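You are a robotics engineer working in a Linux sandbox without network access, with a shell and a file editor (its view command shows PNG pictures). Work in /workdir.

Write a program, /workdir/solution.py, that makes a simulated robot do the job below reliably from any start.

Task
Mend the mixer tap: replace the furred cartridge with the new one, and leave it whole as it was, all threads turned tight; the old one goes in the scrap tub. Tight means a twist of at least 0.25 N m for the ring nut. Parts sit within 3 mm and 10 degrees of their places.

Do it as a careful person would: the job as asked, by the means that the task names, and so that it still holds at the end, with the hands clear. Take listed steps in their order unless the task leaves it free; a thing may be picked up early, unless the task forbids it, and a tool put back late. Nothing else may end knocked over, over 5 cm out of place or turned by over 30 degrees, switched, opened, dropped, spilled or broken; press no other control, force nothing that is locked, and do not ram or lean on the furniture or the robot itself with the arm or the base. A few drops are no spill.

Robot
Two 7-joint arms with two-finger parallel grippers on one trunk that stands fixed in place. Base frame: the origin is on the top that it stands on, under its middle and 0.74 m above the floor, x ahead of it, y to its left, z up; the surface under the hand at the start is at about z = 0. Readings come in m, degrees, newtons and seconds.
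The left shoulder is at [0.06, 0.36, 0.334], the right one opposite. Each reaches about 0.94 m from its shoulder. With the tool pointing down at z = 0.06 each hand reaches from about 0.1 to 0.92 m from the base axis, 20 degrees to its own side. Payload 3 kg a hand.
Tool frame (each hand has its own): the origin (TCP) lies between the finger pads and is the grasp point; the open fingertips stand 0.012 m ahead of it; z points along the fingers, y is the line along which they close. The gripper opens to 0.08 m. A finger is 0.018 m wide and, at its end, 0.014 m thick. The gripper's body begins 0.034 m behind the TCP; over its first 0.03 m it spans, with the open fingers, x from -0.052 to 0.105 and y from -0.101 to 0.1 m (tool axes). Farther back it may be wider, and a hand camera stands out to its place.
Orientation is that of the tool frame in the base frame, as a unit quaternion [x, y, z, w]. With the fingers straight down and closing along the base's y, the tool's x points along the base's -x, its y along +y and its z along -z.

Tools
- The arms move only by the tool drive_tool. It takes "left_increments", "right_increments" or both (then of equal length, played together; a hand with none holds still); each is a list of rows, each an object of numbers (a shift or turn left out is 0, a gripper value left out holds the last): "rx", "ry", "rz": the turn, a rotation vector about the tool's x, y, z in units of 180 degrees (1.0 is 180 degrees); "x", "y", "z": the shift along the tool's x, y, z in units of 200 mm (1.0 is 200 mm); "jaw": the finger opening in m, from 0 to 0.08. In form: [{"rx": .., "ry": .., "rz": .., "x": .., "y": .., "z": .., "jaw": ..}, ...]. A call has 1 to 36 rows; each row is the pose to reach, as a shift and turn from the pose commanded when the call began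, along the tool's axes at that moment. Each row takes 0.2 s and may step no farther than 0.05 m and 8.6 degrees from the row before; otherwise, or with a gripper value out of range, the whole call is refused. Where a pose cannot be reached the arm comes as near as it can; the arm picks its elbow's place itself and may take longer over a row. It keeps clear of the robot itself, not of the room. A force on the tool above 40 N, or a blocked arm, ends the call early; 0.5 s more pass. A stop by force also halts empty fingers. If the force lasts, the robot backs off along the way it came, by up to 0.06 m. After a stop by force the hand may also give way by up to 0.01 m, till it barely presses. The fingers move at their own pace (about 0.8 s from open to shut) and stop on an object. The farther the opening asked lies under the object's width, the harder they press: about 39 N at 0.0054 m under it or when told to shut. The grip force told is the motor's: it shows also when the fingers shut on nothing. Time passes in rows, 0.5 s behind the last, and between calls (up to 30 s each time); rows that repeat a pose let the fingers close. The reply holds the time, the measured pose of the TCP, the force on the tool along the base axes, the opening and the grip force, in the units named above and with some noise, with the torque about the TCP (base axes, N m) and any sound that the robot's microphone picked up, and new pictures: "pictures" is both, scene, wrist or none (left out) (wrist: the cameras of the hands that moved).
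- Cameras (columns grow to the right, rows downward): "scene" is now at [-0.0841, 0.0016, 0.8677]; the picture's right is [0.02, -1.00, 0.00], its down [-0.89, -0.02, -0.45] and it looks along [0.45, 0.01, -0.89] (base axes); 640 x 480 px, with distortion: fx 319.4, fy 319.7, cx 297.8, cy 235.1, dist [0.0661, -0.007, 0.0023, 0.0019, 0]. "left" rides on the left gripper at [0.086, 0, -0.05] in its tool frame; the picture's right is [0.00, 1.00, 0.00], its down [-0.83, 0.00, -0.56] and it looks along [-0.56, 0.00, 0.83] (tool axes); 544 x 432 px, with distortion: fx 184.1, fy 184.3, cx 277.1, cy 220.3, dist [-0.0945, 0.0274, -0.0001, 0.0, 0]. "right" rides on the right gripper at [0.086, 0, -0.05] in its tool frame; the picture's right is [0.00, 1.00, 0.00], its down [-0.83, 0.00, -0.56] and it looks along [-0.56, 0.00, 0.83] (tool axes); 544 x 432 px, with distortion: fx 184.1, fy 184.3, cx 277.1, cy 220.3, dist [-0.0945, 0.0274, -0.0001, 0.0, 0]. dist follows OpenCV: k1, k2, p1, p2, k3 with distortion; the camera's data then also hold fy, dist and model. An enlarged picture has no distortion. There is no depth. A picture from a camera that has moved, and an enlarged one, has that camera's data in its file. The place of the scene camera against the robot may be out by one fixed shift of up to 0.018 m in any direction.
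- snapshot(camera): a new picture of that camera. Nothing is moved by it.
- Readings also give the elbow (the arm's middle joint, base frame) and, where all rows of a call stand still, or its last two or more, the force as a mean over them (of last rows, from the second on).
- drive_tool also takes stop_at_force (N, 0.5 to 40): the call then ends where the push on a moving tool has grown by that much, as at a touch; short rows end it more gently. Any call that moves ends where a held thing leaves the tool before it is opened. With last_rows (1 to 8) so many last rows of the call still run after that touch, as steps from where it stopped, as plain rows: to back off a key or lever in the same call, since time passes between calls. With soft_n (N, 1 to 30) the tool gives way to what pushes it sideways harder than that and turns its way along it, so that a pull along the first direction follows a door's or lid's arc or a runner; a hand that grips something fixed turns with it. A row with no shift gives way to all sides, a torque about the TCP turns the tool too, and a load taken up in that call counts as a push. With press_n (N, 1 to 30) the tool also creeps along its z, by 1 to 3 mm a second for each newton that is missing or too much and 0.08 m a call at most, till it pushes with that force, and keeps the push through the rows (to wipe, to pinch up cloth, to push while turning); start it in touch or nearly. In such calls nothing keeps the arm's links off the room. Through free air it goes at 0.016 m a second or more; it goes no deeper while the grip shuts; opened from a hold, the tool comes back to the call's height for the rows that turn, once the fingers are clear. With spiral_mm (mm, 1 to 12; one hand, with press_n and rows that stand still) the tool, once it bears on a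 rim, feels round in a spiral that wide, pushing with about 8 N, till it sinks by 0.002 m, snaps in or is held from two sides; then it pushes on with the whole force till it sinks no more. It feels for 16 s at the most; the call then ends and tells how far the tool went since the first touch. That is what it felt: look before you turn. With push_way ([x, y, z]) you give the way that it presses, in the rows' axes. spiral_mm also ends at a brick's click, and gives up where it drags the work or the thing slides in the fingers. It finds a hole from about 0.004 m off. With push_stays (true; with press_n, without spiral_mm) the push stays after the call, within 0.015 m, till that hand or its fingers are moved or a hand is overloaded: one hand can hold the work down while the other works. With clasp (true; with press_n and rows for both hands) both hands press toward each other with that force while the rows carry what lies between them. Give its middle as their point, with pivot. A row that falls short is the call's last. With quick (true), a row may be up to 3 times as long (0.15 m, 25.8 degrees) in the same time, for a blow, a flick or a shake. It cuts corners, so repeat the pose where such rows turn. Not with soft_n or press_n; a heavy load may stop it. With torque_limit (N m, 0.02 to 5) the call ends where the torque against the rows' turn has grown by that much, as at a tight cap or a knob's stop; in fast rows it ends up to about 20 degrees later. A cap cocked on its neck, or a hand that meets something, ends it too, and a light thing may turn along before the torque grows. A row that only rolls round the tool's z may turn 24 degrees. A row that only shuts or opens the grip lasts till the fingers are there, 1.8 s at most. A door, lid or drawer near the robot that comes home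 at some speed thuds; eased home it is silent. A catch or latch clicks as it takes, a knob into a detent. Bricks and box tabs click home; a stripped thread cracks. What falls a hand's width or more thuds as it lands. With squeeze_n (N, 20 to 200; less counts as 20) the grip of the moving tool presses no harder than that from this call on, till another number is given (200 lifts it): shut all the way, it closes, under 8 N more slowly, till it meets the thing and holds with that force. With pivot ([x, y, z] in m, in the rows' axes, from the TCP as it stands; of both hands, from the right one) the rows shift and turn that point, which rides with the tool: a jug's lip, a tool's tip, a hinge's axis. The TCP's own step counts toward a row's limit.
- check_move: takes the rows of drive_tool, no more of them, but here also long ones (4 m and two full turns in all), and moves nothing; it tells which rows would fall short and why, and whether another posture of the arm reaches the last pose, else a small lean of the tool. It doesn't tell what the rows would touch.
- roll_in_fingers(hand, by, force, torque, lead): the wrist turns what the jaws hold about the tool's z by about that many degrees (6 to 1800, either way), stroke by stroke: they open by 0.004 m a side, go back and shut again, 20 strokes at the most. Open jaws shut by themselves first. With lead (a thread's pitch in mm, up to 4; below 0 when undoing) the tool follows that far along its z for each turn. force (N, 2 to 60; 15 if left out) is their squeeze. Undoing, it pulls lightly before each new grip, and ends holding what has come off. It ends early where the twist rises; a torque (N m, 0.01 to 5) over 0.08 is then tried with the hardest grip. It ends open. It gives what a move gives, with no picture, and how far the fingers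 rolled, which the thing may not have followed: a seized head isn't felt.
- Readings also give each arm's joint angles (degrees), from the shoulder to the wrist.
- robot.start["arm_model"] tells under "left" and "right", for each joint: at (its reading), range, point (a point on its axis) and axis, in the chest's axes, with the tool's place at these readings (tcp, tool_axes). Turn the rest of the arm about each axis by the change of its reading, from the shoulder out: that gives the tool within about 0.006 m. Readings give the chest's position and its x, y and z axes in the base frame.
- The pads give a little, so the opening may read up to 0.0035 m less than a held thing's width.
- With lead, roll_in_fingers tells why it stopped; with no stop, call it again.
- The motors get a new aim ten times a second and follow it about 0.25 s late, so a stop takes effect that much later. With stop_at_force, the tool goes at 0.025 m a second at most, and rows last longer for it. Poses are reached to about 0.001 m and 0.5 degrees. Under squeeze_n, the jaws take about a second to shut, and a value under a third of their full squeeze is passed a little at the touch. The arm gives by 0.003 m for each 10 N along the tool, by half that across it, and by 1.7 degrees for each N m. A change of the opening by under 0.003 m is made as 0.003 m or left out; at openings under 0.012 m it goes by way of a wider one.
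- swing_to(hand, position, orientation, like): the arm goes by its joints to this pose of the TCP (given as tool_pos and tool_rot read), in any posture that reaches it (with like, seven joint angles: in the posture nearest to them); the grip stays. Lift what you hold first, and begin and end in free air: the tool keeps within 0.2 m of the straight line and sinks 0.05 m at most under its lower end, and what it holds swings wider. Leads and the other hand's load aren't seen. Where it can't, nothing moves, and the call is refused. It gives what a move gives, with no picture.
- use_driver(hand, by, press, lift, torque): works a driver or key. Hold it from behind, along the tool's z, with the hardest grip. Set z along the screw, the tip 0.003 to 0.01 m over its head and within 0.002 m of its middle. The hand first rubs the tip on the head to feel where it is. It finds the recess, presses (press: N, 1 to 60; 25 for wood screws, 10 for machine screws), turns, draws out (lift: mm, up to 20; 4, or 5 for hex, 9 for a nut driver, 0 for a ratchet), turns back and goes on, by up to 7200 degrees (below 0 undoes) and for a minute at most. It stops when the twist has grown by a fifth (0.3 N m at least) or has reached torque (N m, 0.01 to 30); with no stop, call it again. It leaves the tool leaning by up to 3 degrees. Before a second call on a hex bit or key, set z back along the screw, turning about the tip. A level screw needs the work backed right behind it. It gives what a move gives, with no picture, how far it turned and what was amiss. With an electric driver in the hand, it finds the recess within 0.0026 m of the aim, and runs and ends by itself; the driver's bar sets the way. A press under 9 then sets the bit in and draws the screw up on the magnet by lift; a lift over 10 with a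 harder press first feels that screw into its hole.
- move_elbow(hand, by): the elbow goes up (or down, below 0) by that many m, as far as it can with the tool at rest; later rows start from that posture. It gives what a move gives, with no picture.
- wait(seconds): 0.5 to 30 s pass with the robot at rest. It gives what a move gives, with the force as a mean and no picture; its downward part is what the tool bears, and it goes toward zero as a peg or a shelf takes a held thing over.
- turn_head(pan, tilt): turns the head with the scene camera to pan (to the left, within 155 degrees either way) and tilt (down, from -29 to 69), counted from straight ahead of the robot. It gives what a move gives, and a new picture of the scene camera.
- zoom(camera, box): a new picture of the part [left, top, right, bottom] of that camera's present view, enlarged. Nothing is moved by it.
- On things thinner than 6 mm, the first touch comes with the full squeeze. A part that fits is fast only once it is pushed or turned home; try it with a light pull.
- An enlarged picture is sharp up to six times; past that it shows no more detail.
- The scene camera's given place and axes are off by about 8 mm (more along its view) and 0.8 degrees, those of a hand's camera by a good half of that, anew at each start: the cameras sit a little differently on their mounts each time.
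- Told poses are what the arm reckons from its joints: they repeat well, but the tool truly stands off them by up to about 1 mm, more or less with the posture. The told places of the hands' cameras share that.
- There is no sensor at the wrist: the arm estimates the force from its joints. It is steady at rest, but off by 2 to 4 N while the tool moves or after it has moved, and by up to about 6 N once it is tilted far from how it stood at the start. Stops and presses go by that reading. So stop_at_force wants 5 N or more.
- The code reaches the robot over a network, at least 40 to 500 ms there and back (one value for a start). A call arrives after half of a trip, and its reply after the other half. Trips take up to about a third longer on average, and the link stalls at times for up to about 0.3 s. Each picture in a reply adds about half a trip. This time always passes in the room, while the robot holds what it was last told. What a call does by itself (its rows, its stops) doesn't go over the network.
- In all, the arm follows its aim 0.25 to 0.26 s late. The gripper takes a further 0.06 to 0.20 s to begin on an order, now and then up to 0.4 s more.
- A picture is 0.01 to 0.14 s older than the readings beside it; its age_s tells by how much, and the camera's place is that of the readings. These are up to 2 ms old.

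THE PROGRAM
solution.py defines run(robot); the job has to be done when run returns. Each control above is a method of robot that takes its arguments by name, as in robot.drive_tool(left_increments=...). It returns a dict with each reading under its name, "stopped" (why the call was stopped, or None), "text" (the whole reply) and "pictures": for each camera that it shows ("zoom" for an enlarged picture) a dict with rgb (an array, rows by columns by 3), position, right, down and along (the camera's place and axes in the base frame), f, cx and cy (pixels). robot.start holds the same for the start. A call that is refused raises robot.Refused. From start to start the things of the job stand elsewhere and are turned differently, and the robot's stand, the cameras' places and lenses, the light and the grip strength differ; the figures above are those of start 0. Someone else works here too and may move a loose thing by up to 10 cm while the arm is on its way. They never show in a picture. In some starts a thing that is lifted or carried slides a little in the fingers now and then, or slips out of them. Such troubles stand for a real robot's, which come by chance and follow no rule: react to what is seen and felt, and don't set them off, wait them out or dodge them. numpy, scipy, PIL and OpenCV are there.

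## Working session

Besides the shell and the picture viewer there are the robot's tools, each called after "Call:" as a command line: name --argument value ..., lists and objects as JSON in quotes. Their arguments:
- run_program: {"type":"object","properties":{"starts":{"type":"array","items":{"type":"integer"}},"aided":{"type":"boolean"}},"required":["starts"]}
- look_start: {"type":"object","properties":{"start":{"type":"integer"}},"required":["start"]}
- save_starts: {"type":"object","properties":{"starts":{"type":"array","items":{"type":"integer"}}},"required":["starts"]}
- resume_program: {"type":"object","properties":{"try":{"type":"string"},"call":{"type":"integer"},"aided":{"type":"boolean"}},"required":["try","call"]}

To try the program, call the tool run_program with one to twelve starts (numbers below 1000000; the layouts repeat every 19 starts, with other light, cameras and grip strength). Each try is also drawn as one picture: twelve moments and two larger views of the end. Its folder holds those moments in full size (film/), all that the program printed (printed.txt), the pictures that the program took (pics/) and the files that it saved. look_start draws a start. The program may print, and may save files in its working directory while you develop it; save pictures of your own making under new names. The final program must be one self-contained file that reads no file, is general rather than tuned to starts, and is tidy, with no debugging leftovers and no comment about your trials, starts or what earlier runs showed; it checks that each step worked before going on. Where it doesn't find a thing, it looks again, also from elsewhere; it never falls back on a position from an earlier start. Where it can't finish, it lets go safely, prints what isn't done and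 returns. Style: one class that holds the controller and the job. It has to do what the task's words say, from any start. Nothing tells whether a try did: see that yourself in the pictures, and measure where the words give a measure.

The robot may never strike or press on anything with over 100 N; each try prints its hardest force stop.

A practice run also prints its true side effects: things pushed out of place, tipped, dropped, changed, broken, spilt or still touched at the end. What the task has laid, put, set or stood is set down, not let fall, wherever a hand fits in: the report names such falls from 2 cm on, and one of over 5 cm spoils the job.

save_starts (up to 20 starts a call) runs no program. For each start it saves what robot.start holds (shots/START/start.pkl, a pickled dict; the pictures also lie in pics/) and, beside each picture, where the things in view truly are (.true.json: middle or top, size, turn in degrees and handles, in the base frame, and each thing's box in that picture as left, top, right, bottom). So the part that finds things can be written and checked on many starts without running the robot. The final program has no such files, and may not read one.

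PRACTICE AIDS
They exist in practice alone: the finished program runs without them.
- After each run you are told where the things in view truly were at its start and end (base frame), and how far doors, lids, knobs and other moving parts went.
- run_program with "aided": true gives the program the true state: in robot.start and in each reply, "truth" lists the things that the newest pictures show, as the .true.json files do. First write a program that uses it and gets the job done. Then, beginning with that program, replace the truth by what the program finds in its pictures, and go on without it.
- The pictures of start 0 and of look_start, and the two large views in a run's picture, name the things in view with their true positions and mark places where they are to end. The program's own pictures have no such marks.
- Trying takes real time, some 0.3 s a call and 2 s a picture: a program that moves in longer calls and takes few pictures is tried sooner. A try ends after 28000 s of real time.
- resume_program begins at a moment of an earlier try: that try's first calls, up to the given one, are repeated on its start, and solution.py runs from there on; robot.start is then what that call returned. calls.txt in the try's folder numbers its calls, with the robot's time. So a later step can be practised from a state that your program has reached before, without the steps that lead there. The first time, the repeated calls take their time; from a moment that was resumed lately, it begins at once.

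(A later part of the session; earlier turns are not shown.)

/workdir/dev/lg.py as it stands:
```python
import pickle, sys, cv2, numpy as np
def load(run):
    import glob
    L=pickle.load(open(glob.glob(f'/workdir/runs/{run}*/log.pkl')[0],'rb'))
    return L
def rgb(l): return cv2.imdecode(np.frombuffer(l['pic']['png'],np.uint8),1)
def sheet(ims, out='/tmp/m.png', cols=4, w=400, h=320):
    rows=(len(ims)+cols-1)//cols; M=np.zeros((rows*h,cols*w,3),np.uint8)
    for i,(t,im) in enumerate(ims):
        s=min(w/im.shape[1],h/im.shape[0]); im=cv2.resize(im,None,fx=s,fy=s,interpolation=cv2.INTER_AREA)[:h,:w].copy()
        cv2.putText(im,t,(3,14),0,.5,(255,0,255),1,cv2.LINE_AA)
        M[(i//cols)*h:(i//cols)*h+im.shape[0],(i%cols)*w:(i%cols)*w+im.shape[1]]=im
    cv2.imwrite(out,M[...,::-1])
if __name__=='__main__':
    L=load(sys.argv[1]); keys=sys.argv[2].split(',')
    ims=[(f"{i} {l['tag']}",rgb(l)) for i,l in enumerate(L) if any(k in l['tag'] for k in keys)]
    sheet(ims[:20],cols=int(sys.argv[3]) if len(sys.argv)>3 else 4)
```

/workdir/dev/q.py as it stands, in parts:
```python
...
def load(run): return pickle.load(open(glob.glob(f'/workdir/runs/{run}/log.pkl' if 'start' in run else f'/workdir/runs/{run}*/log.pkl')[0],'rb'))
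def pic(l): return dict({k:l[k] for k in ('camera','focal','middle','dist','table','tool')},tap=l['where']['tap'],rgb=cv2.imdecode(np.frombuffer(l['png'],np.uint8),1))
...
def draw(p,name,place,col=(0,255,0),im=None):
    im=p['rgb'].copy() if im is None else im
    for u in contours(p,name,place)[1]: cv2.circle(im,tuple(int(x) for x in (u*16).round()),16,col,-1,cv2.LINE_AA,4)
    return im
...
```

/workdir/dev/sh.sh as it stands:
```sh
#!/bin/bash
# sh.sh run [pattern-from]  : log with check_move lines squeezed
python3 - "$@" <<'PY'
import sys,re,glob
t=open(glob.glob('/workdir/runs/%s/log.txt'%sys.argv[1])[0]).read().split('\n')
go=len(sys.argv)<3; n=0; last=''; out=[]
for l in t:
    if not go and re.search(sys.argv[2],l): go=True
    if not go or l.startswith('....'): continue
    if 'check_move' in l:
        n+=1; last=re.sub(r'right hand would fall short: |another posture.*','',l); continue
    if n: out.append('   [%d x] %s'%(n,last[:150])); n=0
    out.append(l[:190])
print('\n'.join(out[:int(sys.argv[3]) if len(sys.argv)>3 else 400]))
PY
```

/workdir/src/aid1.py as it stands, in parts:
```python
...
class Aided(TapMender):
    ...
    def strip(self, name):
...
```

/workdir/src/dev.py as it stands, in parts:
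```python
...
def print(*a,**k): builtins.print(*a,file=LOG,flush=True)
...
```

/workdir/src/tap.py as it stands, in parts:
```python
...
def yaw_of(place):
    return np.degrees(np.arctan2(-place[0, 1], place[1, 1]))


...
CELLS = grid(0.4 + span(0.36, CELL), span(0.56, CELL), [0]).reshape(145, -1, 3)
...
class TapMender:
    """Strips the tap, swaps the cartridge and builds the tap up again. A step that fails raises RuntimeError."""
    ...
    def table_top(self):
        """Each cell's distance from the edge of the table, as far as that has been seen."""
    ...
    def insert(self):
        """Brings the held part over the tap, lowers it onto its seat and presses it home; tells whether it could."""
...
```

View /tmp/m.png

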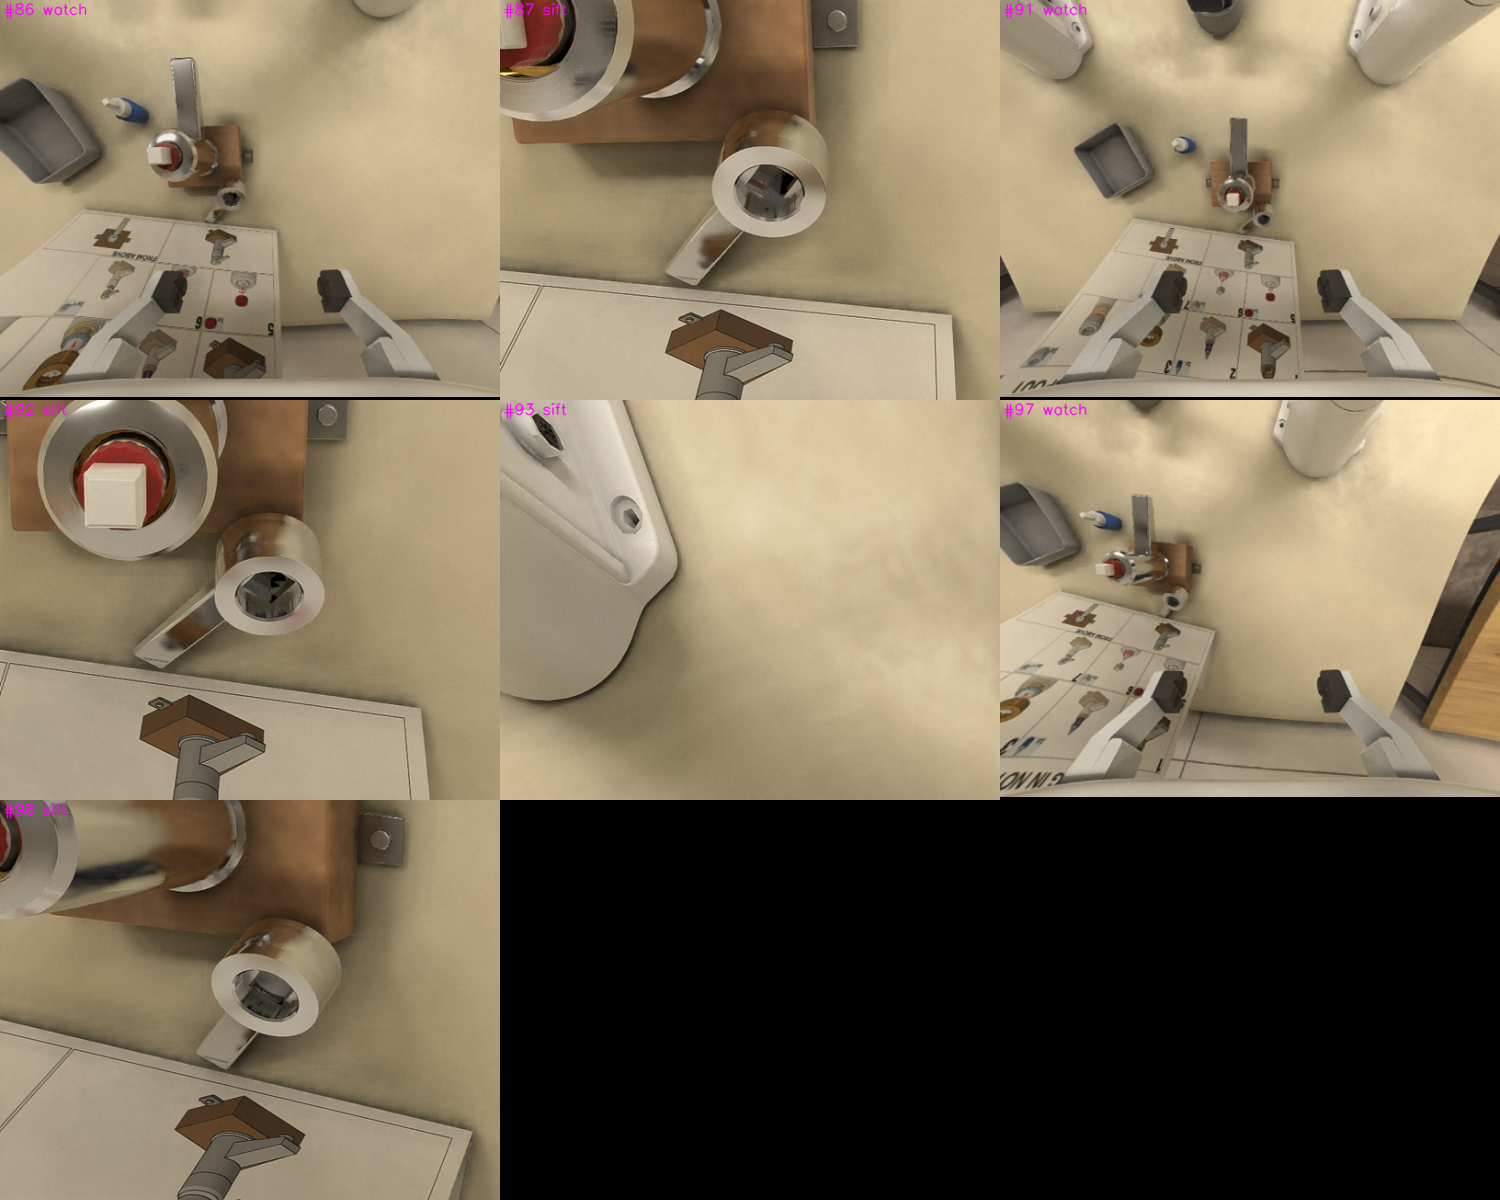

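```bash
cd /workdir && cat > dev/n4.py <<'E'
import sys; sys.path.insert(0,'/workdir/dev')
from q import *
ims=[]
for run in sorted(glob.glob('/workdir/runs/03[36]*')):
    L=pickle.load(open(run+'/log.pkl','rb'))
    l=[l for l in L if l['tag'].startswith('pick')][0]
    bare=np.unpackbits(l['bare'])[:CELLS.shape[0]*CELLS.shape[1]].reshape(CELLS.shape[:2]).astype(bool)
    class X: pass
    x=X(); x.bare=bare; top=TapMender.table_top(x)
    P=CELLS[top>0]
    print(run[-11:],'x %.3f..%.3f y %.3f..%.3f'%(P[:,0].min(),P[:,0].max(),P[:,1].min(),P[:,1].max()),'leaflet',l['where']['leaflet'][:2,3].round(3),round(yaw_of(l['where']['leaflet'])),'tap',l['where']['tap'][:2,3].round(3))
    if run[-11:].strip('/') in ('036_start10','036_start7','036_start4','036_start16','033_start18','036_start2'): ims.append((run[-11:],cv2.imread(sorted(glob.glob(run+'/pics/*scene.png'))[-1])[...,::-1].copy()))
sheet(ims,cols=3,w=533,h=400)
E
python dev/n4.py; grep -a "leant" runs/036_start{7,4}/log.txt | head -3 | cut -c1-300; ls runs/036_start7/pics | head -5
```

```text
/033_start0 x 0.040..0.725 y -0.490..0.560 leaflet [0.567 0.074] 15 tap [0.305 0.2  ]
/033_start1 x 0.040..0.740 y -0.560..0.560 leaflet [ 0.572 -0.037] -6 tap [0.355 0.05 ]
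033_start11 x 0.040..0.760 y -0.560..0.560 leaflet [0.616 0.115] 2 tap [0.354 0.1  ]
033_start12 x 0.040..0.735 y -0.545..0.560 leaflet [0.59  0.048] -7 tap [0.304 0.15 ]
033_start13 x 0.040..0.760 y -0.560..0.560 leaflet [0.591 0.088] 13 tap [0.356 0.1  ]
033_start14 x 0.040..0.730 y -0.540..0.560 leaflet [0.591 0.246] 5 tap [0.305 0.15 ]
033_start15 x 0.040..0.760 y -0.560..0.560 leaflet [0.647 0.035] 5 tap [0.355 0.101]
033_start17 x 0.040..0.760 y -0.540..0.560 leaflet [0.58  0.144] 5 tap [0.354 0.15 ]
033_start18 x 0.040..0.680 y -0.560..0.560 leaflet [0.466 0.049] 0 tap [0.255 0.1  ]
/033_start3 x 0.040..0.760 y -0.540..0.560 leaflet [0.674 0.096] 0 tap [0.355 0.15 ]
/033_start5 x 0.040..0.760 y -0.490..0.560 leaflet [0.644 0.182] 5 tap [0.355 0.2  ]
/033_start6 x 0.040..0.760 y -0.560..0.560 leaflet [0.635 0.112] -2 tap [0.355 0.1  ]
/036_start1 x 0.040..0.740 y -0.560..0.560 leaflet [ 0.572 -0.037] -6 tap [0.355 0.05 ]
036_start10 x 0.040..0.760 y -0.560..0.560 leaflet [0.566 0.229] 11 tap [0.355 0.1  ]
036_start16 x 0.040..0.760 y -0.560..0.560 leaflet [0.548 0.19 ] 7 tap [0.355 0.1  ]
/036_start2 x 0.040..0.675 y -0.495..0.560 leaflet [0.481 0.278] 11 tap [0.255 0.2  ]
/036_start4 x 0.040..0.725 y -0.560..0.560 leaflet [ 0.519 -0.034] 2 tap [0.305 0.05 ]
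/036_start7 x 0.040..0.760 y -0.490..0.560 leaflet [0.614 0.209] -14 tap [0.355 0.2  ]
/036_start8 x 0.040..0.760 y -0.560..0.560 leaflet [0.641 0.043] 6 tap [0.355 0.1  ]
/036_start9 x 0.040..0.760 y -0.560..0.560 leaflet [0.563 0.091] 13 tap [0.355 0.1  ]
runs/036_start7/log.txt: 805.5 #525       drive_tool the right wrist leant on something, up to 226 N | stopped in row 11 : the arm was blocked (hand on something outside); the commanded pose is now the measured one z 0.0776 F [1.8, 0.1, 0.7] w 0.0558
runs/036_start7/log.txt: 808.4 #528       drive_tool the right wrist leant on something, up to 39 N | stopped in row 3 : the arm was blocked (hand on something outside); the commanded pose is now the measured one z 0.0755 F [4.1, -0.2, -0.4] w 0.0558
runs/036_start7/log.txt: 811.6 #531       drive_tool the right wrist leant on something, up to 153 N | stopped in row 3 : the arm was blocked (hand on something outside); the commanded pose is now the measured one z 0.0798 F [1.4, -0.3, -0.3] w 0.0558
000_left.json
000_left.png
000_right.json
000_right.png
000_scene.json
```

View /tmp/m.png

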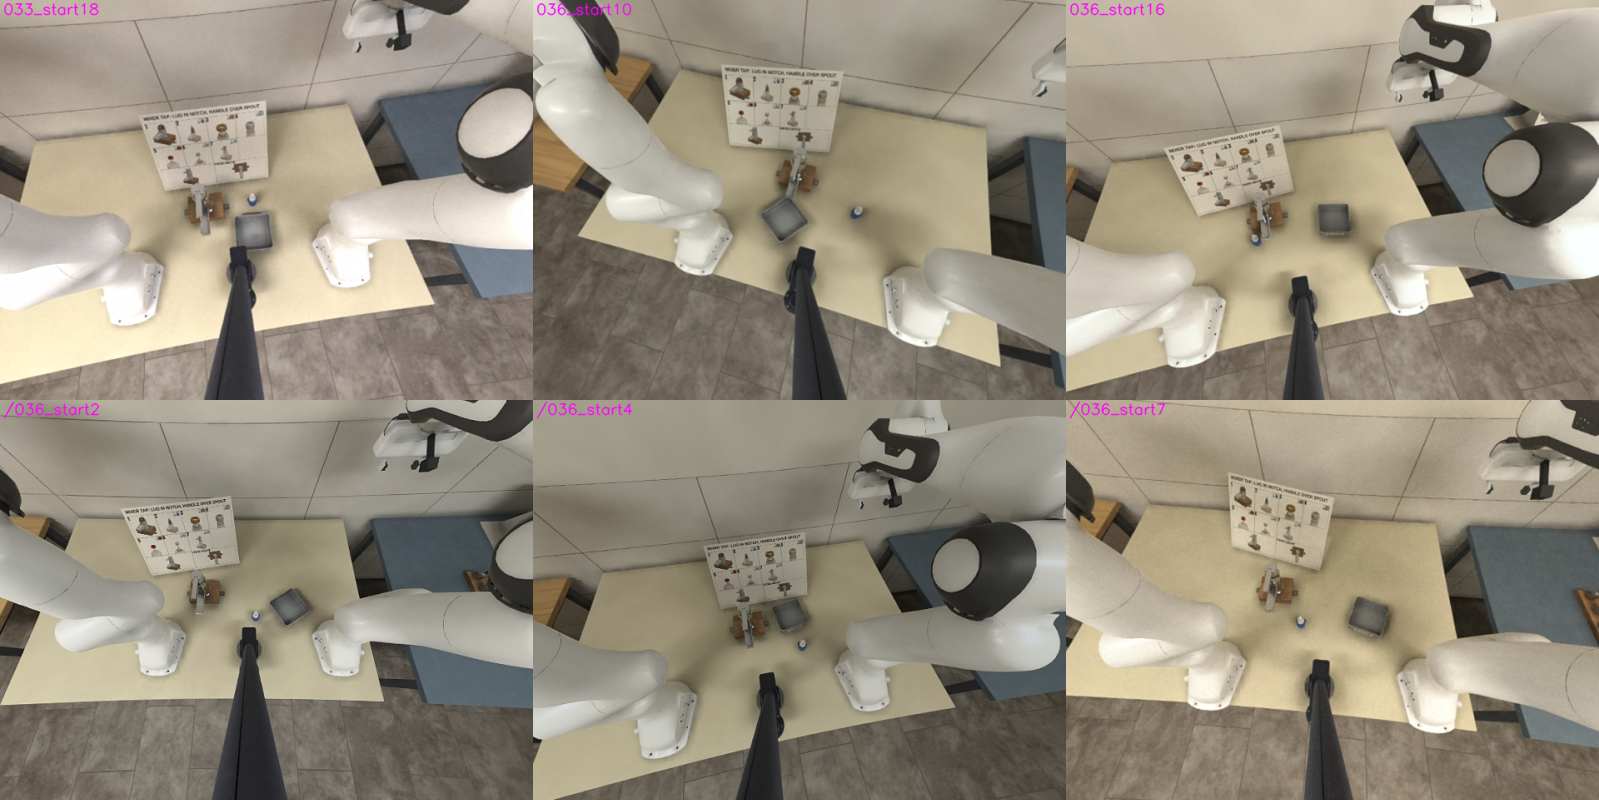

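```bash
cd /workdir && dev/sh.sh 036_start16 'DROPPED' 42 | cut -c1-170; echo; dev/sh.sh 036_start2 "DROPPED \(.adapter" 8
```

```text
 103.3 #93   DROPPED ('adapter', 'set_down') [ 0.3175 -0.025   0.1008 49.5837  0.0943]
Trying again: the adapter slipped out of the fingers.
 111.5 #100   sift adapter [[0.34, -0.02], [0.465, 0.0], [0.46, 0.045], [0.425, 0.07]] -> [(np.float64(0.9), [0.343, -0.018, 0.016], 180)]
 116.1 #104   inspect adapter [ 0.3428 -0.0181  0.    ] q 0.90 at [ 0.3429 -0.0181  0.016 ] yaw 35.9 tilt 180.0
 118.6 #108   inspect adapter [ 0.3429 -0.0181  0.    ] q 0.90 at [ 0.3431 -0.0184  0.016 ] yaw 35.9 tilt 180.0
 118.6 #109   grasp adapter [-180.       15.        0.0386] [  0.3431  -0.0184   0.0559 215.861   15.    ]
 127.3 #113   look adapter q 0.74 at [ 0.343  -0.0183  0.0162] yaw 36.2 tilt 180.0
 132.1 #117   hold adapter q 0.46 seen-grasp [-0.5 -0.1  0.3] pitch 164.9  err [-0.1 -0.1  0.2] yaw -180 tilt 180
 146.0 #127   hold adapter q 0.76 seen-grasp [-0.3 -0.1  0.2] pitch 164.9  err [-0.6 -0.3  0.7] yaw 179 tilt 180
 150.8 #129       drive_tool stopped in row 9 : force z 0.0146 F [-0.5, -0.9, 4.0] w 0.0148
 150.8 #129   descend True over 0.2 side [0.3 0.2] [ 0.52   -0.215   0.0144  0.     15.0773]
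 156.4 #136   inspect adapter [ 0.5199 -0.2148  0.    ] q 0.91 at [ 0.5203 -0.2148  0.016 ] yaw -0.6 tilt 180.0 | err [0.3 0.2 0. ] yaw -1 tilt 180
 159.9 #141   inspect adapter [ 0.5203 -0.2148  0.    ] q 0.91 at [ 0.5202 -0.2148  0.016 ] yaw -0.8 tilt 180.0 | err [0.2 0.2 0. ] yaw -1 tilt 180
 159.9 #142   grasp adapter [  0.     -30.       0.0386] [  0.5202  -0.2148   0.0559  -0.7606 -30.    ]
 166.2 #147   look adapter q 0.86 at [ 0.5202 -0.2149  0.0162] yaw -0.1 tilt 180.0 | err [0.2 0.1 0.2] yaw -0 tilt 180
 173.6 #154   hold adapter q 0.49 seen-grasp [-15.2  -0.2  -9.5] pitch 149.0  err [0.2 0.  0.2] yaw -0 tilt 180
 181.2 #161   hold adapter q 0.77 seen-grasp [-1.9  0.3  1.9] pitch 148.4  err [-0.3 -0.5 -0.3] yaw -0 tilt 102
 181.2 #161   SLID [13.4  0.5 11.2] [-0.   0.6  0. ]
 184.2 #166   hold adapter q 0.85 seen-grasp [-15.3  -0.2  -9.3] pitch 148.6  err [-16.9   0.7   3.9] yaw -0 tilt 99
 189.0 #168       drive_tool stopped in row 9 : force z 0.0147 F [0.0, -0.7, 3.7] w 0.0148
 189.0 #168   descend True over 0.1 side [-0.5  0.1] [ 0.52   -0.26    0.0146  0.     50.5741]
 195.4 #175   inspect adapter [ 0.4948 -0.2594  0.    ] NOT SEEN q 0.35 {'name': 'stem adapter', 'centre': [0.518, -0.26, 0.008], 'size': [0.015, 0.015, 0.016], 'yaw': -9
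 195.4 #175   LOSE adapter ['park']
 199.9 #181   sift adapter [[0.52, -0.26], [0.445, 0.165], [0.355, -0.235], [0.42, 0.06]] -> [(np.float64(0.75), [0.526, -0.26, 0.007], 90)]
 203.7 #185   inspect adapter [ 0.5182 -0.2597  0.    ] q 0.78 at [ 0.5262 -0.2599  0.0074] yaw -179.8 tilt 90.0 | err [ 0.2  0.  -0.6] yaw -180 tilt 90
 206.1 #189   inspect adapter [ 0.5182 -0.26    0.    ] q 0.83 at [ 0.5263 -0.2599  0.0074] yaw -179.7 tilt 90.0 | err [ 0.3  0.  -0.6] yaw -180 tilt 90
 206.1 #190   grasp adapter [180.     -30.       0.0386] [  0.5183  -0.26     0.0559   0.3476 -30.    ]
 211.6 #195   look adapter q 0.72 at [ 0.5263 -0.2602  0.0074] yaw -179.0 tilt 90.0 | err [ 0.3 -0.3 -0.6] yaw -179 tilt 90
 214.4 #197       drive_tool right hand out of reach, approached as far as the arm can: row 6 (row 6: joint 6 at its end (1 is at the shoulder); short by 0.005 m and 0.0 
Trying again: the arm was stopped on its way: out of reach.
 219.7 #203   inspect adapter [ 0.5183 -0.2603  0.    ] q 0.82 at [ 0.5259 -0.2598  0.0074] yaw -179.9 tilt 90.0 | err [-0.1  0.2 -0.6] yaw -180 tilt 90
 219.7 #204   grasp adapter [180.     -30.       0.0386] [  0.5179  -0.2598   0.0559   0.1408 -30.    ]
 223.0 #207   look adapter q 0.74 at [ 0.5259 -0.2601  0.0079] yaw -178.7 tilt 90.0 | err [-0.1 -0.3 -0.1] yaw -179 tilt 90
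 226.9 #210       drive_tool right hand out of reach, approached as far as the arm can: row 7 (row 7: joint 6 at its end (1 is at the shoulder); short by 0.006 m and 0.0 
Trying again: the arm was stopped on its way: out of reach.
 232.2 #216   inspect adapter [ 0.5179 -0.2603  0.    ] q 0.83 at [ 0.5262 -0.2598  0.0079] yaw -179.6 tilt 90.0 | err [ 0.2  0.1 -0.1] yaw -180 tilt 90
 232.2 #217   grasp adapter [180.     -30.       0.0386] [  0.5182  -0.2599   0.0563   0.4263 -30.    ]
 235.3 #220   look adapter q 0.75 at [ 0.5262 -0.26    0.0078] yaw -179.0 tilt 90.0 | err [ 0.2 -0.2 -0.2] yaw -179 tilt 90
 241.2 #225       drive_tool right hand out of reach, approached as far as the arm can: row 7 (row 7: joint 6 at its end (1 is at the shoulder); short by 0.003 m and 0.0 
Trying again: the arm was stopped on its way: out of reach.
 246.4 #231   inspect adapter [ 0.5182 -0.2602  0.    ] q 0.83 at [ 0.5259 -0.2603  0.0078] yaw -179.6 tilt 90.0 | err [-0.1 -0.4 -0.2] yaw -180 tilt 90
 246.4 #232   grasp adapter [180.     -30.       0.0386] [  0.5179  -0.2604   0.0563   0.4222 -30.    ]

 762.7 #546   DROPPED ('adapter', 'insert') [ 0.2699  0.0352  0.0856 46.5738 -0.0073]
Trying again: the adapter slipped out of the fingers.
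 769.4 #556   sift adapter [[0.29, -0.03], [0.41, 0.075], [0.325, 0.175], [0.33, 0.205]] -> [(np.float64(0.57), [0.291, -0.032, -0.0], 0), (np.float64(0.44), [0.427, 0.065, 0.016], 180)]
 775.0 #560   inspect adapter [ 0.2911 -0.0316  0.    ] q 0.63 at [ 0.2834 -0.0355  0.0074] yaw 29.5 tilt 90.0 | err [-0.7  0.4 -0.6] yaw -1 tilt 90
 777.5 #564   inspect adapter [ 0.2903 -0.0316  0.    ] q 0.86 at [ 0.2843 -0.0359  0.0074] yaw 29.8 tilt 90.0 | err [ 0.2  0.  -0.6] yaw -0 tilt 90
Trying again: the fingers cannot get at the adapter.
 780.6 #569   inspect adapter [ 0.2912 -0.032   0.    ] q 0.86 at [ 0.2845 -0.0358  0.0074] yaw 29.9 tilt 90.0 | err [ 0.4  0.1 -0.6] yaw -0 tilt 90
Trying again: the fingers cannot get at the adapter.
```

```bash
cd /workdir && dev/sh.sh 036_start4 'DROPPED' 100 | grep -av "drive_tool stopped\|check_move" | cut -c1-150 | head -75
```

```text
 154.0 #120   DROPPED ('adapter', 'set_down') [ 0.3626 -0.1393  0.0841 -0.4299  0.0946]
Trying again: the adapter slipped out of the fingers.
 161.8 #130   sift adapter [[0.325, -0.155], [0.32, -0.12], [0.415, -0.065], [0.125, 0.165]] -> [(np.float64(0.51), [0.32, -0.124, 0.02], 180), (np.fl
 172.0 #134   inspect adapter [ 0.3202 -0.1237  0.004 ] q 0.69 at [ 0.3225 -0.1221  0.02  ] yaw 39.5 tilt 180.0
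 175.2 #138   inspect adapter [ 0.3225 -0.1221  0.004 ] q 0.78 at [ 0.3227 -0.1227  0.02  ] yaw 39.0 tilt 180.0
 175.2 #139   grasp adapter [90.      0.      0.0226] [  0.3227  -0.1227   0.0599 129.0181  -0.    ]
 179.1 #142   look adapter q 0.70 at [ 0.3228 -0.1233  0.0201] yaw 38.8 tilt 180.0
 188.3 #149   hold adapter q 0.57 seen-grasp [-3.7  0.2  2.2] pitch 178.5  err [ 0.6 -0.4  0.1] yaw -0 tilt 180
 198.6 #156   hold adapter q 0.84 seen-grasp [-1.3  0.1  0.7] pitch 179.7  err [ 0.1 -1.   0.1] yaw 0 tilt 180
 203.7 #158   descend True over 0.3 side [-0.7 -0.9] [ 0.43   -0.515   0.0132  0.     -0.1567]
 210.4 #165   inspect adapter [ 0.4296 -0.5159  0.    ] q 0.90 at [ 0.4297 -0.5154  0.016 ] yaw -0.2 tilt 180.0
 214.9 #170   inspect adapter [ 0.4297 -0.5154  0.    ] q 0.91 at [ 0.4301 -0.5152  0.016 ] yaw -0.2 tilt 180.0
 214.9 #171   grasp adapter [  0.     -30.       0.0386] [  0.4301  -0.5152   0.0559  -0.2357 -30.    ]
 220.3 #174   look adapter q 0.88 at [ 0.4301 -0.5155  0.0166] yaw -0.5 tilt 180.0
 228.8 #181   hold adapter q 0.60 seen-grasp [ 1.8 -0.1  0.5] pitch 137.8  err [ 0.1 -0.4  0.6] yaw 90 tilt 180
 240.1 #190   hold adapter q 0.83 seen-grasp [-0.1  0.1  1.5] pitch 138.4  err [ 0.6  0.5 -0.1] yaw 90 tilt 99
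 245.4 #192   descend True over 0.3 side [-0.2  0.6] [ 0.385  -0.53    0.0146  0.     50.731 ]
 252.8 #199   inspect adapter [ 0.3766 -0.5294  0.    ] q 0.79 at [ 0.3901 -0.5293  0.0074] yaw -178.5 tilt 90.0 | err [ 0.1 -0.5 -0.6] yaw 92 tilt 90
 257.2 #204   inspect adapter [ 0.3821 -0.5295  0.    ] q 0.86 at [ 0.3902 -0.5296  0.0074] yaw -179.8 tilt 90.0 | err [ 0.2 -0.7 -0.6] yaw 90 tilt 90
 257.2 #205   grasp adapter [180.       0.       0.0386] [ 0.3822 -0.5297  0.0549  0.2316 -0.    ]
 260.9 #208   look adapter q 0.79 at [ 0.3902 -0.5295  0.0076] yaw -179.8 tilt 90.0 | err [ 0.2 -0.5 -0.4] yaw 90 tilt 90
 271.3 #216   hold adapter q 0.70 seen-grasp [ 1.2 -0.  -0.7] pitch 88.6  err [ 0.2 -0.6 -0.4] yaw -62 tilt 90
 277.9 #223   hold adapter q 0.75 seen-grasp [ 0.8  0.1 -0.6] pitch 89.2  err [-0.1  0.1  0.4] yaw -59 tilt 90
 283.3 #225   descend True over 0.2 side [0.5 0.3] [ 0.43   -0.515   0.0128  0.     -0.2291]
 290.2 #232   inspect adapter [ 0.4307 -0.5147  0.    ] q 0.79 at [ 0.4388 -0.5134  0.0074] yaw -179.5 tilt 90.0 | err [ 0.8 -0.5 -0.6] yaw 90 tilt 90
 294.5 #237   inspect adapter [ 0.4308 -0.5135  0.    ] q 0.84 at [ 0.4386 -0.5133  0.0074] yaw -179.6 tilt 90.0 | err [ 0.6 -0.4 -0.6] yaw 89 tilt 90
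 294.5 #238   grasp adapter [180.     -30.       0.0386] [  0.4306  -0.5134   0.0559   0.3564 -30.    ]
 298.8 #241   look adapter q 0.80 at [ 0.4386 -0.5134  0.0082] yaw -179.5 tilt 90.0 | err [ 0.6 -0.4  0.2] yaw 89 tilt 90
 308.7 #249   hold adapter q 0.68 seen-grasp [-1.6  0.  -2.1] pitch 69.8  err [ 0.6 -0.7  0.2] yaw 75 tilt 90
 319.8 #258   hold adapter q 0.74 seen-grasp [ 4.5  0.  -0. ] pitch 48.0  err [ 0.1 -0.3  0.5] yaw 90 tilt 9
 319.8 #258   SLID [ 6.8 -0.   1.3] [-0.  21.8 -0. ]
 325.8 #265   hold adapter q 0.78 seen-grasp [-5.8  0.1 -1.3] pitch 58.0  err [-3.2  0.2  3.9] yaw 90 tilt 22
 325.8 #265   SLID [-3.7  0.1  0.4] [ 0.  -9.9  0. ]
 331.7 #272   hold adapter q 0.75 seen-grasp [-4.7 -0.   0.5] pitch 60.8  err [-1.9  0.4  1.5] yaw 90 tilt 12
 331.7 #272   SLID [-2.8 -0.1  2.3] [-0.  -2.8  0. ]
 337.9 #279   hold adapter q 0.77 seen-grasp [ 0.   0.1 -0.4] pitch 48.1  err [-2.2  0.  -1.3] yaw 90 tilt 9
 337.9 #279   SLID [2.3 0.1 1. ] [-0.  12.7 -0. ]
Trying again: there is no place to set the adapter down.
 341.9 #284   hold adapter q 0.75 seen-grasp [-1.8  0.  -1.9] pitch 48.4  err [-2.5  0.3 -1.1] yaw 90 tilt 22
 347.1 #286   descend True over 0.2 side [0.4 0.1] [ 0.325  -0.545   0.015  -0.     38.1343]
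 350.2 #289   look adapter q 0.76 at [ 0.3194 -0.5448  0.    ] yaw -177.0 tilt 0.3 | err [-0.6  0.2 -0. ] yaw 90 tilt 0
 350.2 #289 STEP take_off ring
 350.2 #290   grasp ring [0.    0.    0.048] [ 0.305   0.0501  0.206  -0.3295 -0.    ]
 357.6 #293   look ring q 0.68 at [0.3055 0.05   0.153 ] yaw -0.3 tilt 0.0 | err [0.5 0.  0. ] yaw -0 tilt 0
 369.7 #303   hold ring q 0.62 seen-grasp [-0.   0.  -0.3] pitch 0.4  err [-0.  -0.4 -0. ] yaw -0 tilt 0
 380.9 #310   hold ring q 0.80 seen-grasp [-0.   0.1 -0.2] pitch 0.5  err [ 0.2 -0.2 -0.5] yaw -0 tilt 0
 386.5 #312   descend True over 0.2 side [ 0.8 -0.4] [ 0.445  -0.41    0.0131 -0.4586 -0.2296]
 389.8 #315   look ring q 0.89 at [ 0.4461 -0.4106  0.    ] yaw -0.3 tilt 0.1 | err [ 0.1 -0.6 -0. ] yaw -0 tilt 0
 389.8 #315 STEP take_off dome
 389.8 #316   grasp dome [0.     0.     0.0788] [ 0.305   0.0501  0.192  -0.3295 -0.    ]
 396.6 #319   look dome q 0.63 at [0.3051 0.0501 0.118 ] yaw -0.3 tilt 0.0 | err [0.1 0.1 0. ] yaw -0 tilt 0
 404.0 #324   hold dome q 0.64 seen-grasp [-0.3  0.1 -0.3] pitch 0.4  err [-0. -0.  0.] yaw -0 tilt 0
 406.0 #325       drive_tool heard: pop z 0.1541 F [0.0, 1.1, -1.4] w 0.055
 414.1 #332   SHIFTED tub ((0.318, -0.135, 0.02), -79.0) ((0.318, -0.14, 0.02), -79.0)
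 414.1 #332       drive_tool heard: thud z 0.1527 F [-0.3, 0.4, -0.2] w 0.08
 416.1 #333   SHIFTED tub ((0.318, -0.14, 0.02), -79.0) ((0.318, -0.141, 0.02), -79.0)
 416.1 #333   DROPPED ('dome', 'set_down') [ 0.3221 -0.0867  0.1523 -0.3635 -0.0604]
Trying again: the dome slipped out of the fingers.
 423.2 #341   sift dome [[0.33, -0.145], [0.275, -0.05], [0.38, 0.055], [0.165, -0.12]] -> [(np.float64(0.71), [0.289, -0.051, 0.034], 180)]
 433.5 #346   inspect dome [ 0.2887 -0.0509  0.    ] q 0.63 at [ 0.2912 -0.0533  0.0367] yaw -0.0 tilt 176.9 | err [ 0.4 -2.   0.8] yaw -49 tilt 173
 436.8 #350   inspect dome [ 0.2904 -0.053   0.    ] q 0.62 at [ 0.2916 -0.0527  0.0367] yaw -0.0 tilt 176.9 | err [ 0.7 -1.5  0.8] yaw -49 tilt 173
 436.8 #351   grasp dome [105.     -15.       0.0788] [  0.2908  -0.0525   0.0782 104.9729 -15.    ]
 442.3 #354   look dome q 0.58 at [ 0.2915 -0.0525  0.0372] yaw -0.0 tilt 176.9 | err [ 0.6 -1.3  1.2] yaw -49 tilt 173
 455.6 #363   SHIFTED tub ((0.318, -0.141, 0.02), -79.0) ((0.318, -0.142, 0.02), -79.0)
 455.6 #364   hold dome q 0.47 seen-grasp [-7.2 -0.7 -3.3] pitch 161.3  err [-0.2 -1.5  0.2] yaw -48 tilt 173
 468.8 #373   hold dome q 0.54 seen-grasp [-2.2  0.2  3.4] pitch 169.0  err [0.3 0.9 1.3] yaw -108 tilt 111
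 468.8 #373   SLID [4.5 0.9 7.7] [-0.  -7.9 -0. ]
 474.6 #378   hold dome q 0.46 seen-grasp [-5.3 -0.8 -6. ] pitch 170.8  err [-2.8  0.9 -8.1] yaw -48 tilt 178
 474.6 #378   SLID [ 1.3 -0.1 -1.5] [ 0.  -1.9  0.1]
 478.6 #383   hold dome q 0.46 seen-grasp [-6.8 -0.6 -4.6] pitch 171.2  err [-3.9  0.7 -5.8] yaw -48 tilt 176
 484.1 #385   descend True over -2.7 side [ 0.4 -0.4] [ 0.37   -0.47    0.0275 -0.     -3.7451]
 490.8 #392   inspect dome [ 0.3679 -0.4694  0.    ] q 0.65 at [ 0.3716 -0.4698  0.0327] yaw 0.0 tilt 179.1 | err [ 0.9  0.2 -1.3] yaw 57 tilt 180
 495.3 #397   inspect dome [ 0.3719 -0.4698  0.    ] q 0.69 at [ 0.3713 -0.47    0.0327] yaw 0.0 tilt 179.1 | err [ 0.6  0.1 -1.3] yaw 57 tilt 180
 495.3 #398   grasp dome [ 90.     -15.       0.0788] [  0.3716  -0.4699   0.0731  90.0128 -15.    ]
 500.7 #401   look dome q 0.76 at [ 0.3705 -0.4698  0.0341] yaw 0.0 tilt 179.1 | err [-0.2  0.2  0.1] yaw 57 tilt 180
```

```bash
cd /workdir && ls runs | sed 's/_start/ /' | awk '{a[$1]=a[$1]" "$2} END{for(k in a) print k":"a[k]}' | sort | tr '\n' ';'; echo; for f in runs/*/printed.txt runs/*/log.txt; do n=$(grep -ac "left the tool" $f); [ $n -gt 0 ] && echo $f $n $(grep -a "left the tool" $f | head -2 | cut -c1-150 | tr -s ' ' | sed 's/the held thing left the tool; the commanded pose is now the measured one//'); done | cut -c1-260; dev/sh.sh 036_start8 'STEP take_off dome' 16 | cut -c1-170; python -c "
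import pickle
s=pickle.load(open([f for f in __import__('glob').glob('shots/*/start.pkl')][0],'rb'))
print([j['range'] for j in s['arm_model']['right']['joints']] if 'joints' in s['arm_model']['right'] else s['arm_model']['right'])"
```

```text
002: 0;003: 0;004: 0;005: 0;006: 0;007: 0;008: 0;009: 0;010: 0;011: 0;012: 0;013: 0;014: 0;015: 0 1 5;016: 0;017: 0;018: 0;019: 0;020: 0 1;021: 0 1 2 3;022: 1 2 3;023: 2;024: 3 4 5 6 7 8;025: 5;026: 5;027: 5;028: 10 9;029: 9;030: 10;031: 10;032: 1 14 15 16 17 2 4 6;033: 0 1 11 12 13 14 15 17 18 3 5 6;034: 1;036: 1 10 16 2 4 7 8 9;
runs/020_start1/printed.txt 1 98.2 drive_tool ['heard: thud', 'stopped in row 17 (right hand): '] z 0.
runs/024_start7/printed.txt 1 286.3 drive_tool ['heard: thud', 'stopped in row 23 (right hand): '] z 0
runs/024_start8/printed.txt 1 266.5 drive_tool ['heard: thud', 'stopped in row 22 (right hand): '] z 0
runs/032_start1/printed.txt 1 165.0 #116 drive_tool stopped in row 13 : z 0.0755 F [0.5, 0.9, -1.0]
runs/036_start8/log.txt 1 188.6 #146 drive_tool heard: thud | stopped in row 9 : z 0.1489 F [-1.
 167.8 #132 STEP take_off dome
 167.8 #133   grasp dome [0.     0.     0.0788] [ 0.3546  0.1004  0.192  -0.4984 -0.    ]
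 174.0 #136   look dome q 0.63 at [0.3547 0.1005 0.118 ] yaw -0.5 tilt 0.0 | err [-0.3  0.5  0. ] yaw -0 tilt 0
 180.8 #141   hold dome q 0.65 seen-grasp [ 0.1 -0.  -0.3] pitch 0.2  err [-0.4  0.3  0. ] yaw -0 tilt 0
 182.5 #142       drive_tool heard: pop z 0.1546 F [-0.3, 1.3, -1.3] w 0.0549
 188.6 #146       drive_tool heard: thud | stopped in row 9 : the held thing left the tool; the commanded pose is now the measured one z 0.1489 F [-1.7, 0.4, -1.6] w 0.0
Trying again: the dome slipped out of the fingers.
 195.4 #153   sift dome [[0.305, -0.085], [0.205, -0.105], [0.425, 0.095]] -> [(np.float64(0.7), [0.315, -0.079, 0.034], 180)]
 199.7 #157   inspect dome [ 0.3149 -0.0787  0.    ] q 0.61 at [ 0.3145 -0.0806  0.    ] yaw -0.0 tilt 0.0
 199.7 #157 STEP take_off nut
 199.7 #158   grasp nut [0.    0.    0.072] [ 0.3546  0.1004  0.1818 -0.4984 -0.    ]
 204.5 #161   look nut q 0.72 at [0.3545 0.1006 0.1268] yaw -0.5 tilt 0.0
 325.7 #221   hold nut q 0.73 seen-grasp [ 0.4 -0.1 -0. ] pitch 0.0
 338.2 #230   DROPPED ('nut', 'set_down') [ 0.3548 -0.0702  0.106  93.8006 -0.    ]
Trying again: the nut slipped out of the fingers.
 345.3 #237   sift nut [[0.44, -0.09]] -> [(np.float64(0.68), [0.434, -0.09, 0.0], 0)]
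{'at': [13.5, -15.6, 10.12, 117.34, 2.9, 77.99, 22.74], 'range': [[-164.0, 164.0], [-99.0, 99.0], [-164.0, 164.0], [6.0, 174.0], [-164.0, 164.0], [-33.0, 179.0], [-209.0, 119.0]], 'point': [[0.06, -0.36, 0.0], [0.06, -0.36, 0.0], [-0.0226, -0.3798, 0.3044], [0.0501, -0.3475, 0.3262], [0.4109, -0.1923, 0.3273], [0.4109, -0.1923, 0.3273], [0.4921, -0.1582, 0.2203]], 'axis': [[0.0, 0.0, 1.0], [-0.2335, 0.9724, 0.0], [-0.2615, -0.0628, 0.9632], [-0.3945, 0.9177, -0.0473], [0.9026, 0.3773, -0.2072], [-0.3852, 0.9228, 0.0022], [-0.0001, 0.0024, -1.0]], 'slides': [False, False, False, False, False, False, False], 'tcp': [0.4921, -0.1579, 0.1203], 'tool_axes': [[-1.0, 0.0014, 0.0001], [0.0014, 1.0, 0.0024], [-0.0001, 0.0024, -1.0]]}
```

```bash
cd /workdir && cat > dev/pk.py <<'E'
"""pk.py run:call ... -> montage with overlays of held part / known parts"""
import sys; sys.path.insert(0,'/workdir/dev')
from q import *
ims=[]; cache={}
for a in sys.argv[1:]:
    run,calls=a.split(':'); L=cache.setdefault(run,load(run))
    for c in calls.split(','):
        l=min(L,key=lambda l:abs(l['call']-int(c))); p=pic(l); im=p['rgb'].copy()
        if l['held'] and l['grasp'] is not None and not c.startswith('0'): draw(p,l['held'],l['tool']@l['grasp'],(255,255,0),im)
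        ims.append(('%s #%d %s'%(run[4:],l['call'],l['tag']),im))
n=len(ims)
sheet(ims,cols=2,w=600,h=476) if n<=4 else sheet(ims,cols=3,w=460,h=365) if n<=9 else sheet(ims,cols=4,w=380,h=300)
E
python dev/pk.py 036_start16:117,154 036_start4:149,249,258,364,373,378 036_start2:564
```

```text
(no output)
```

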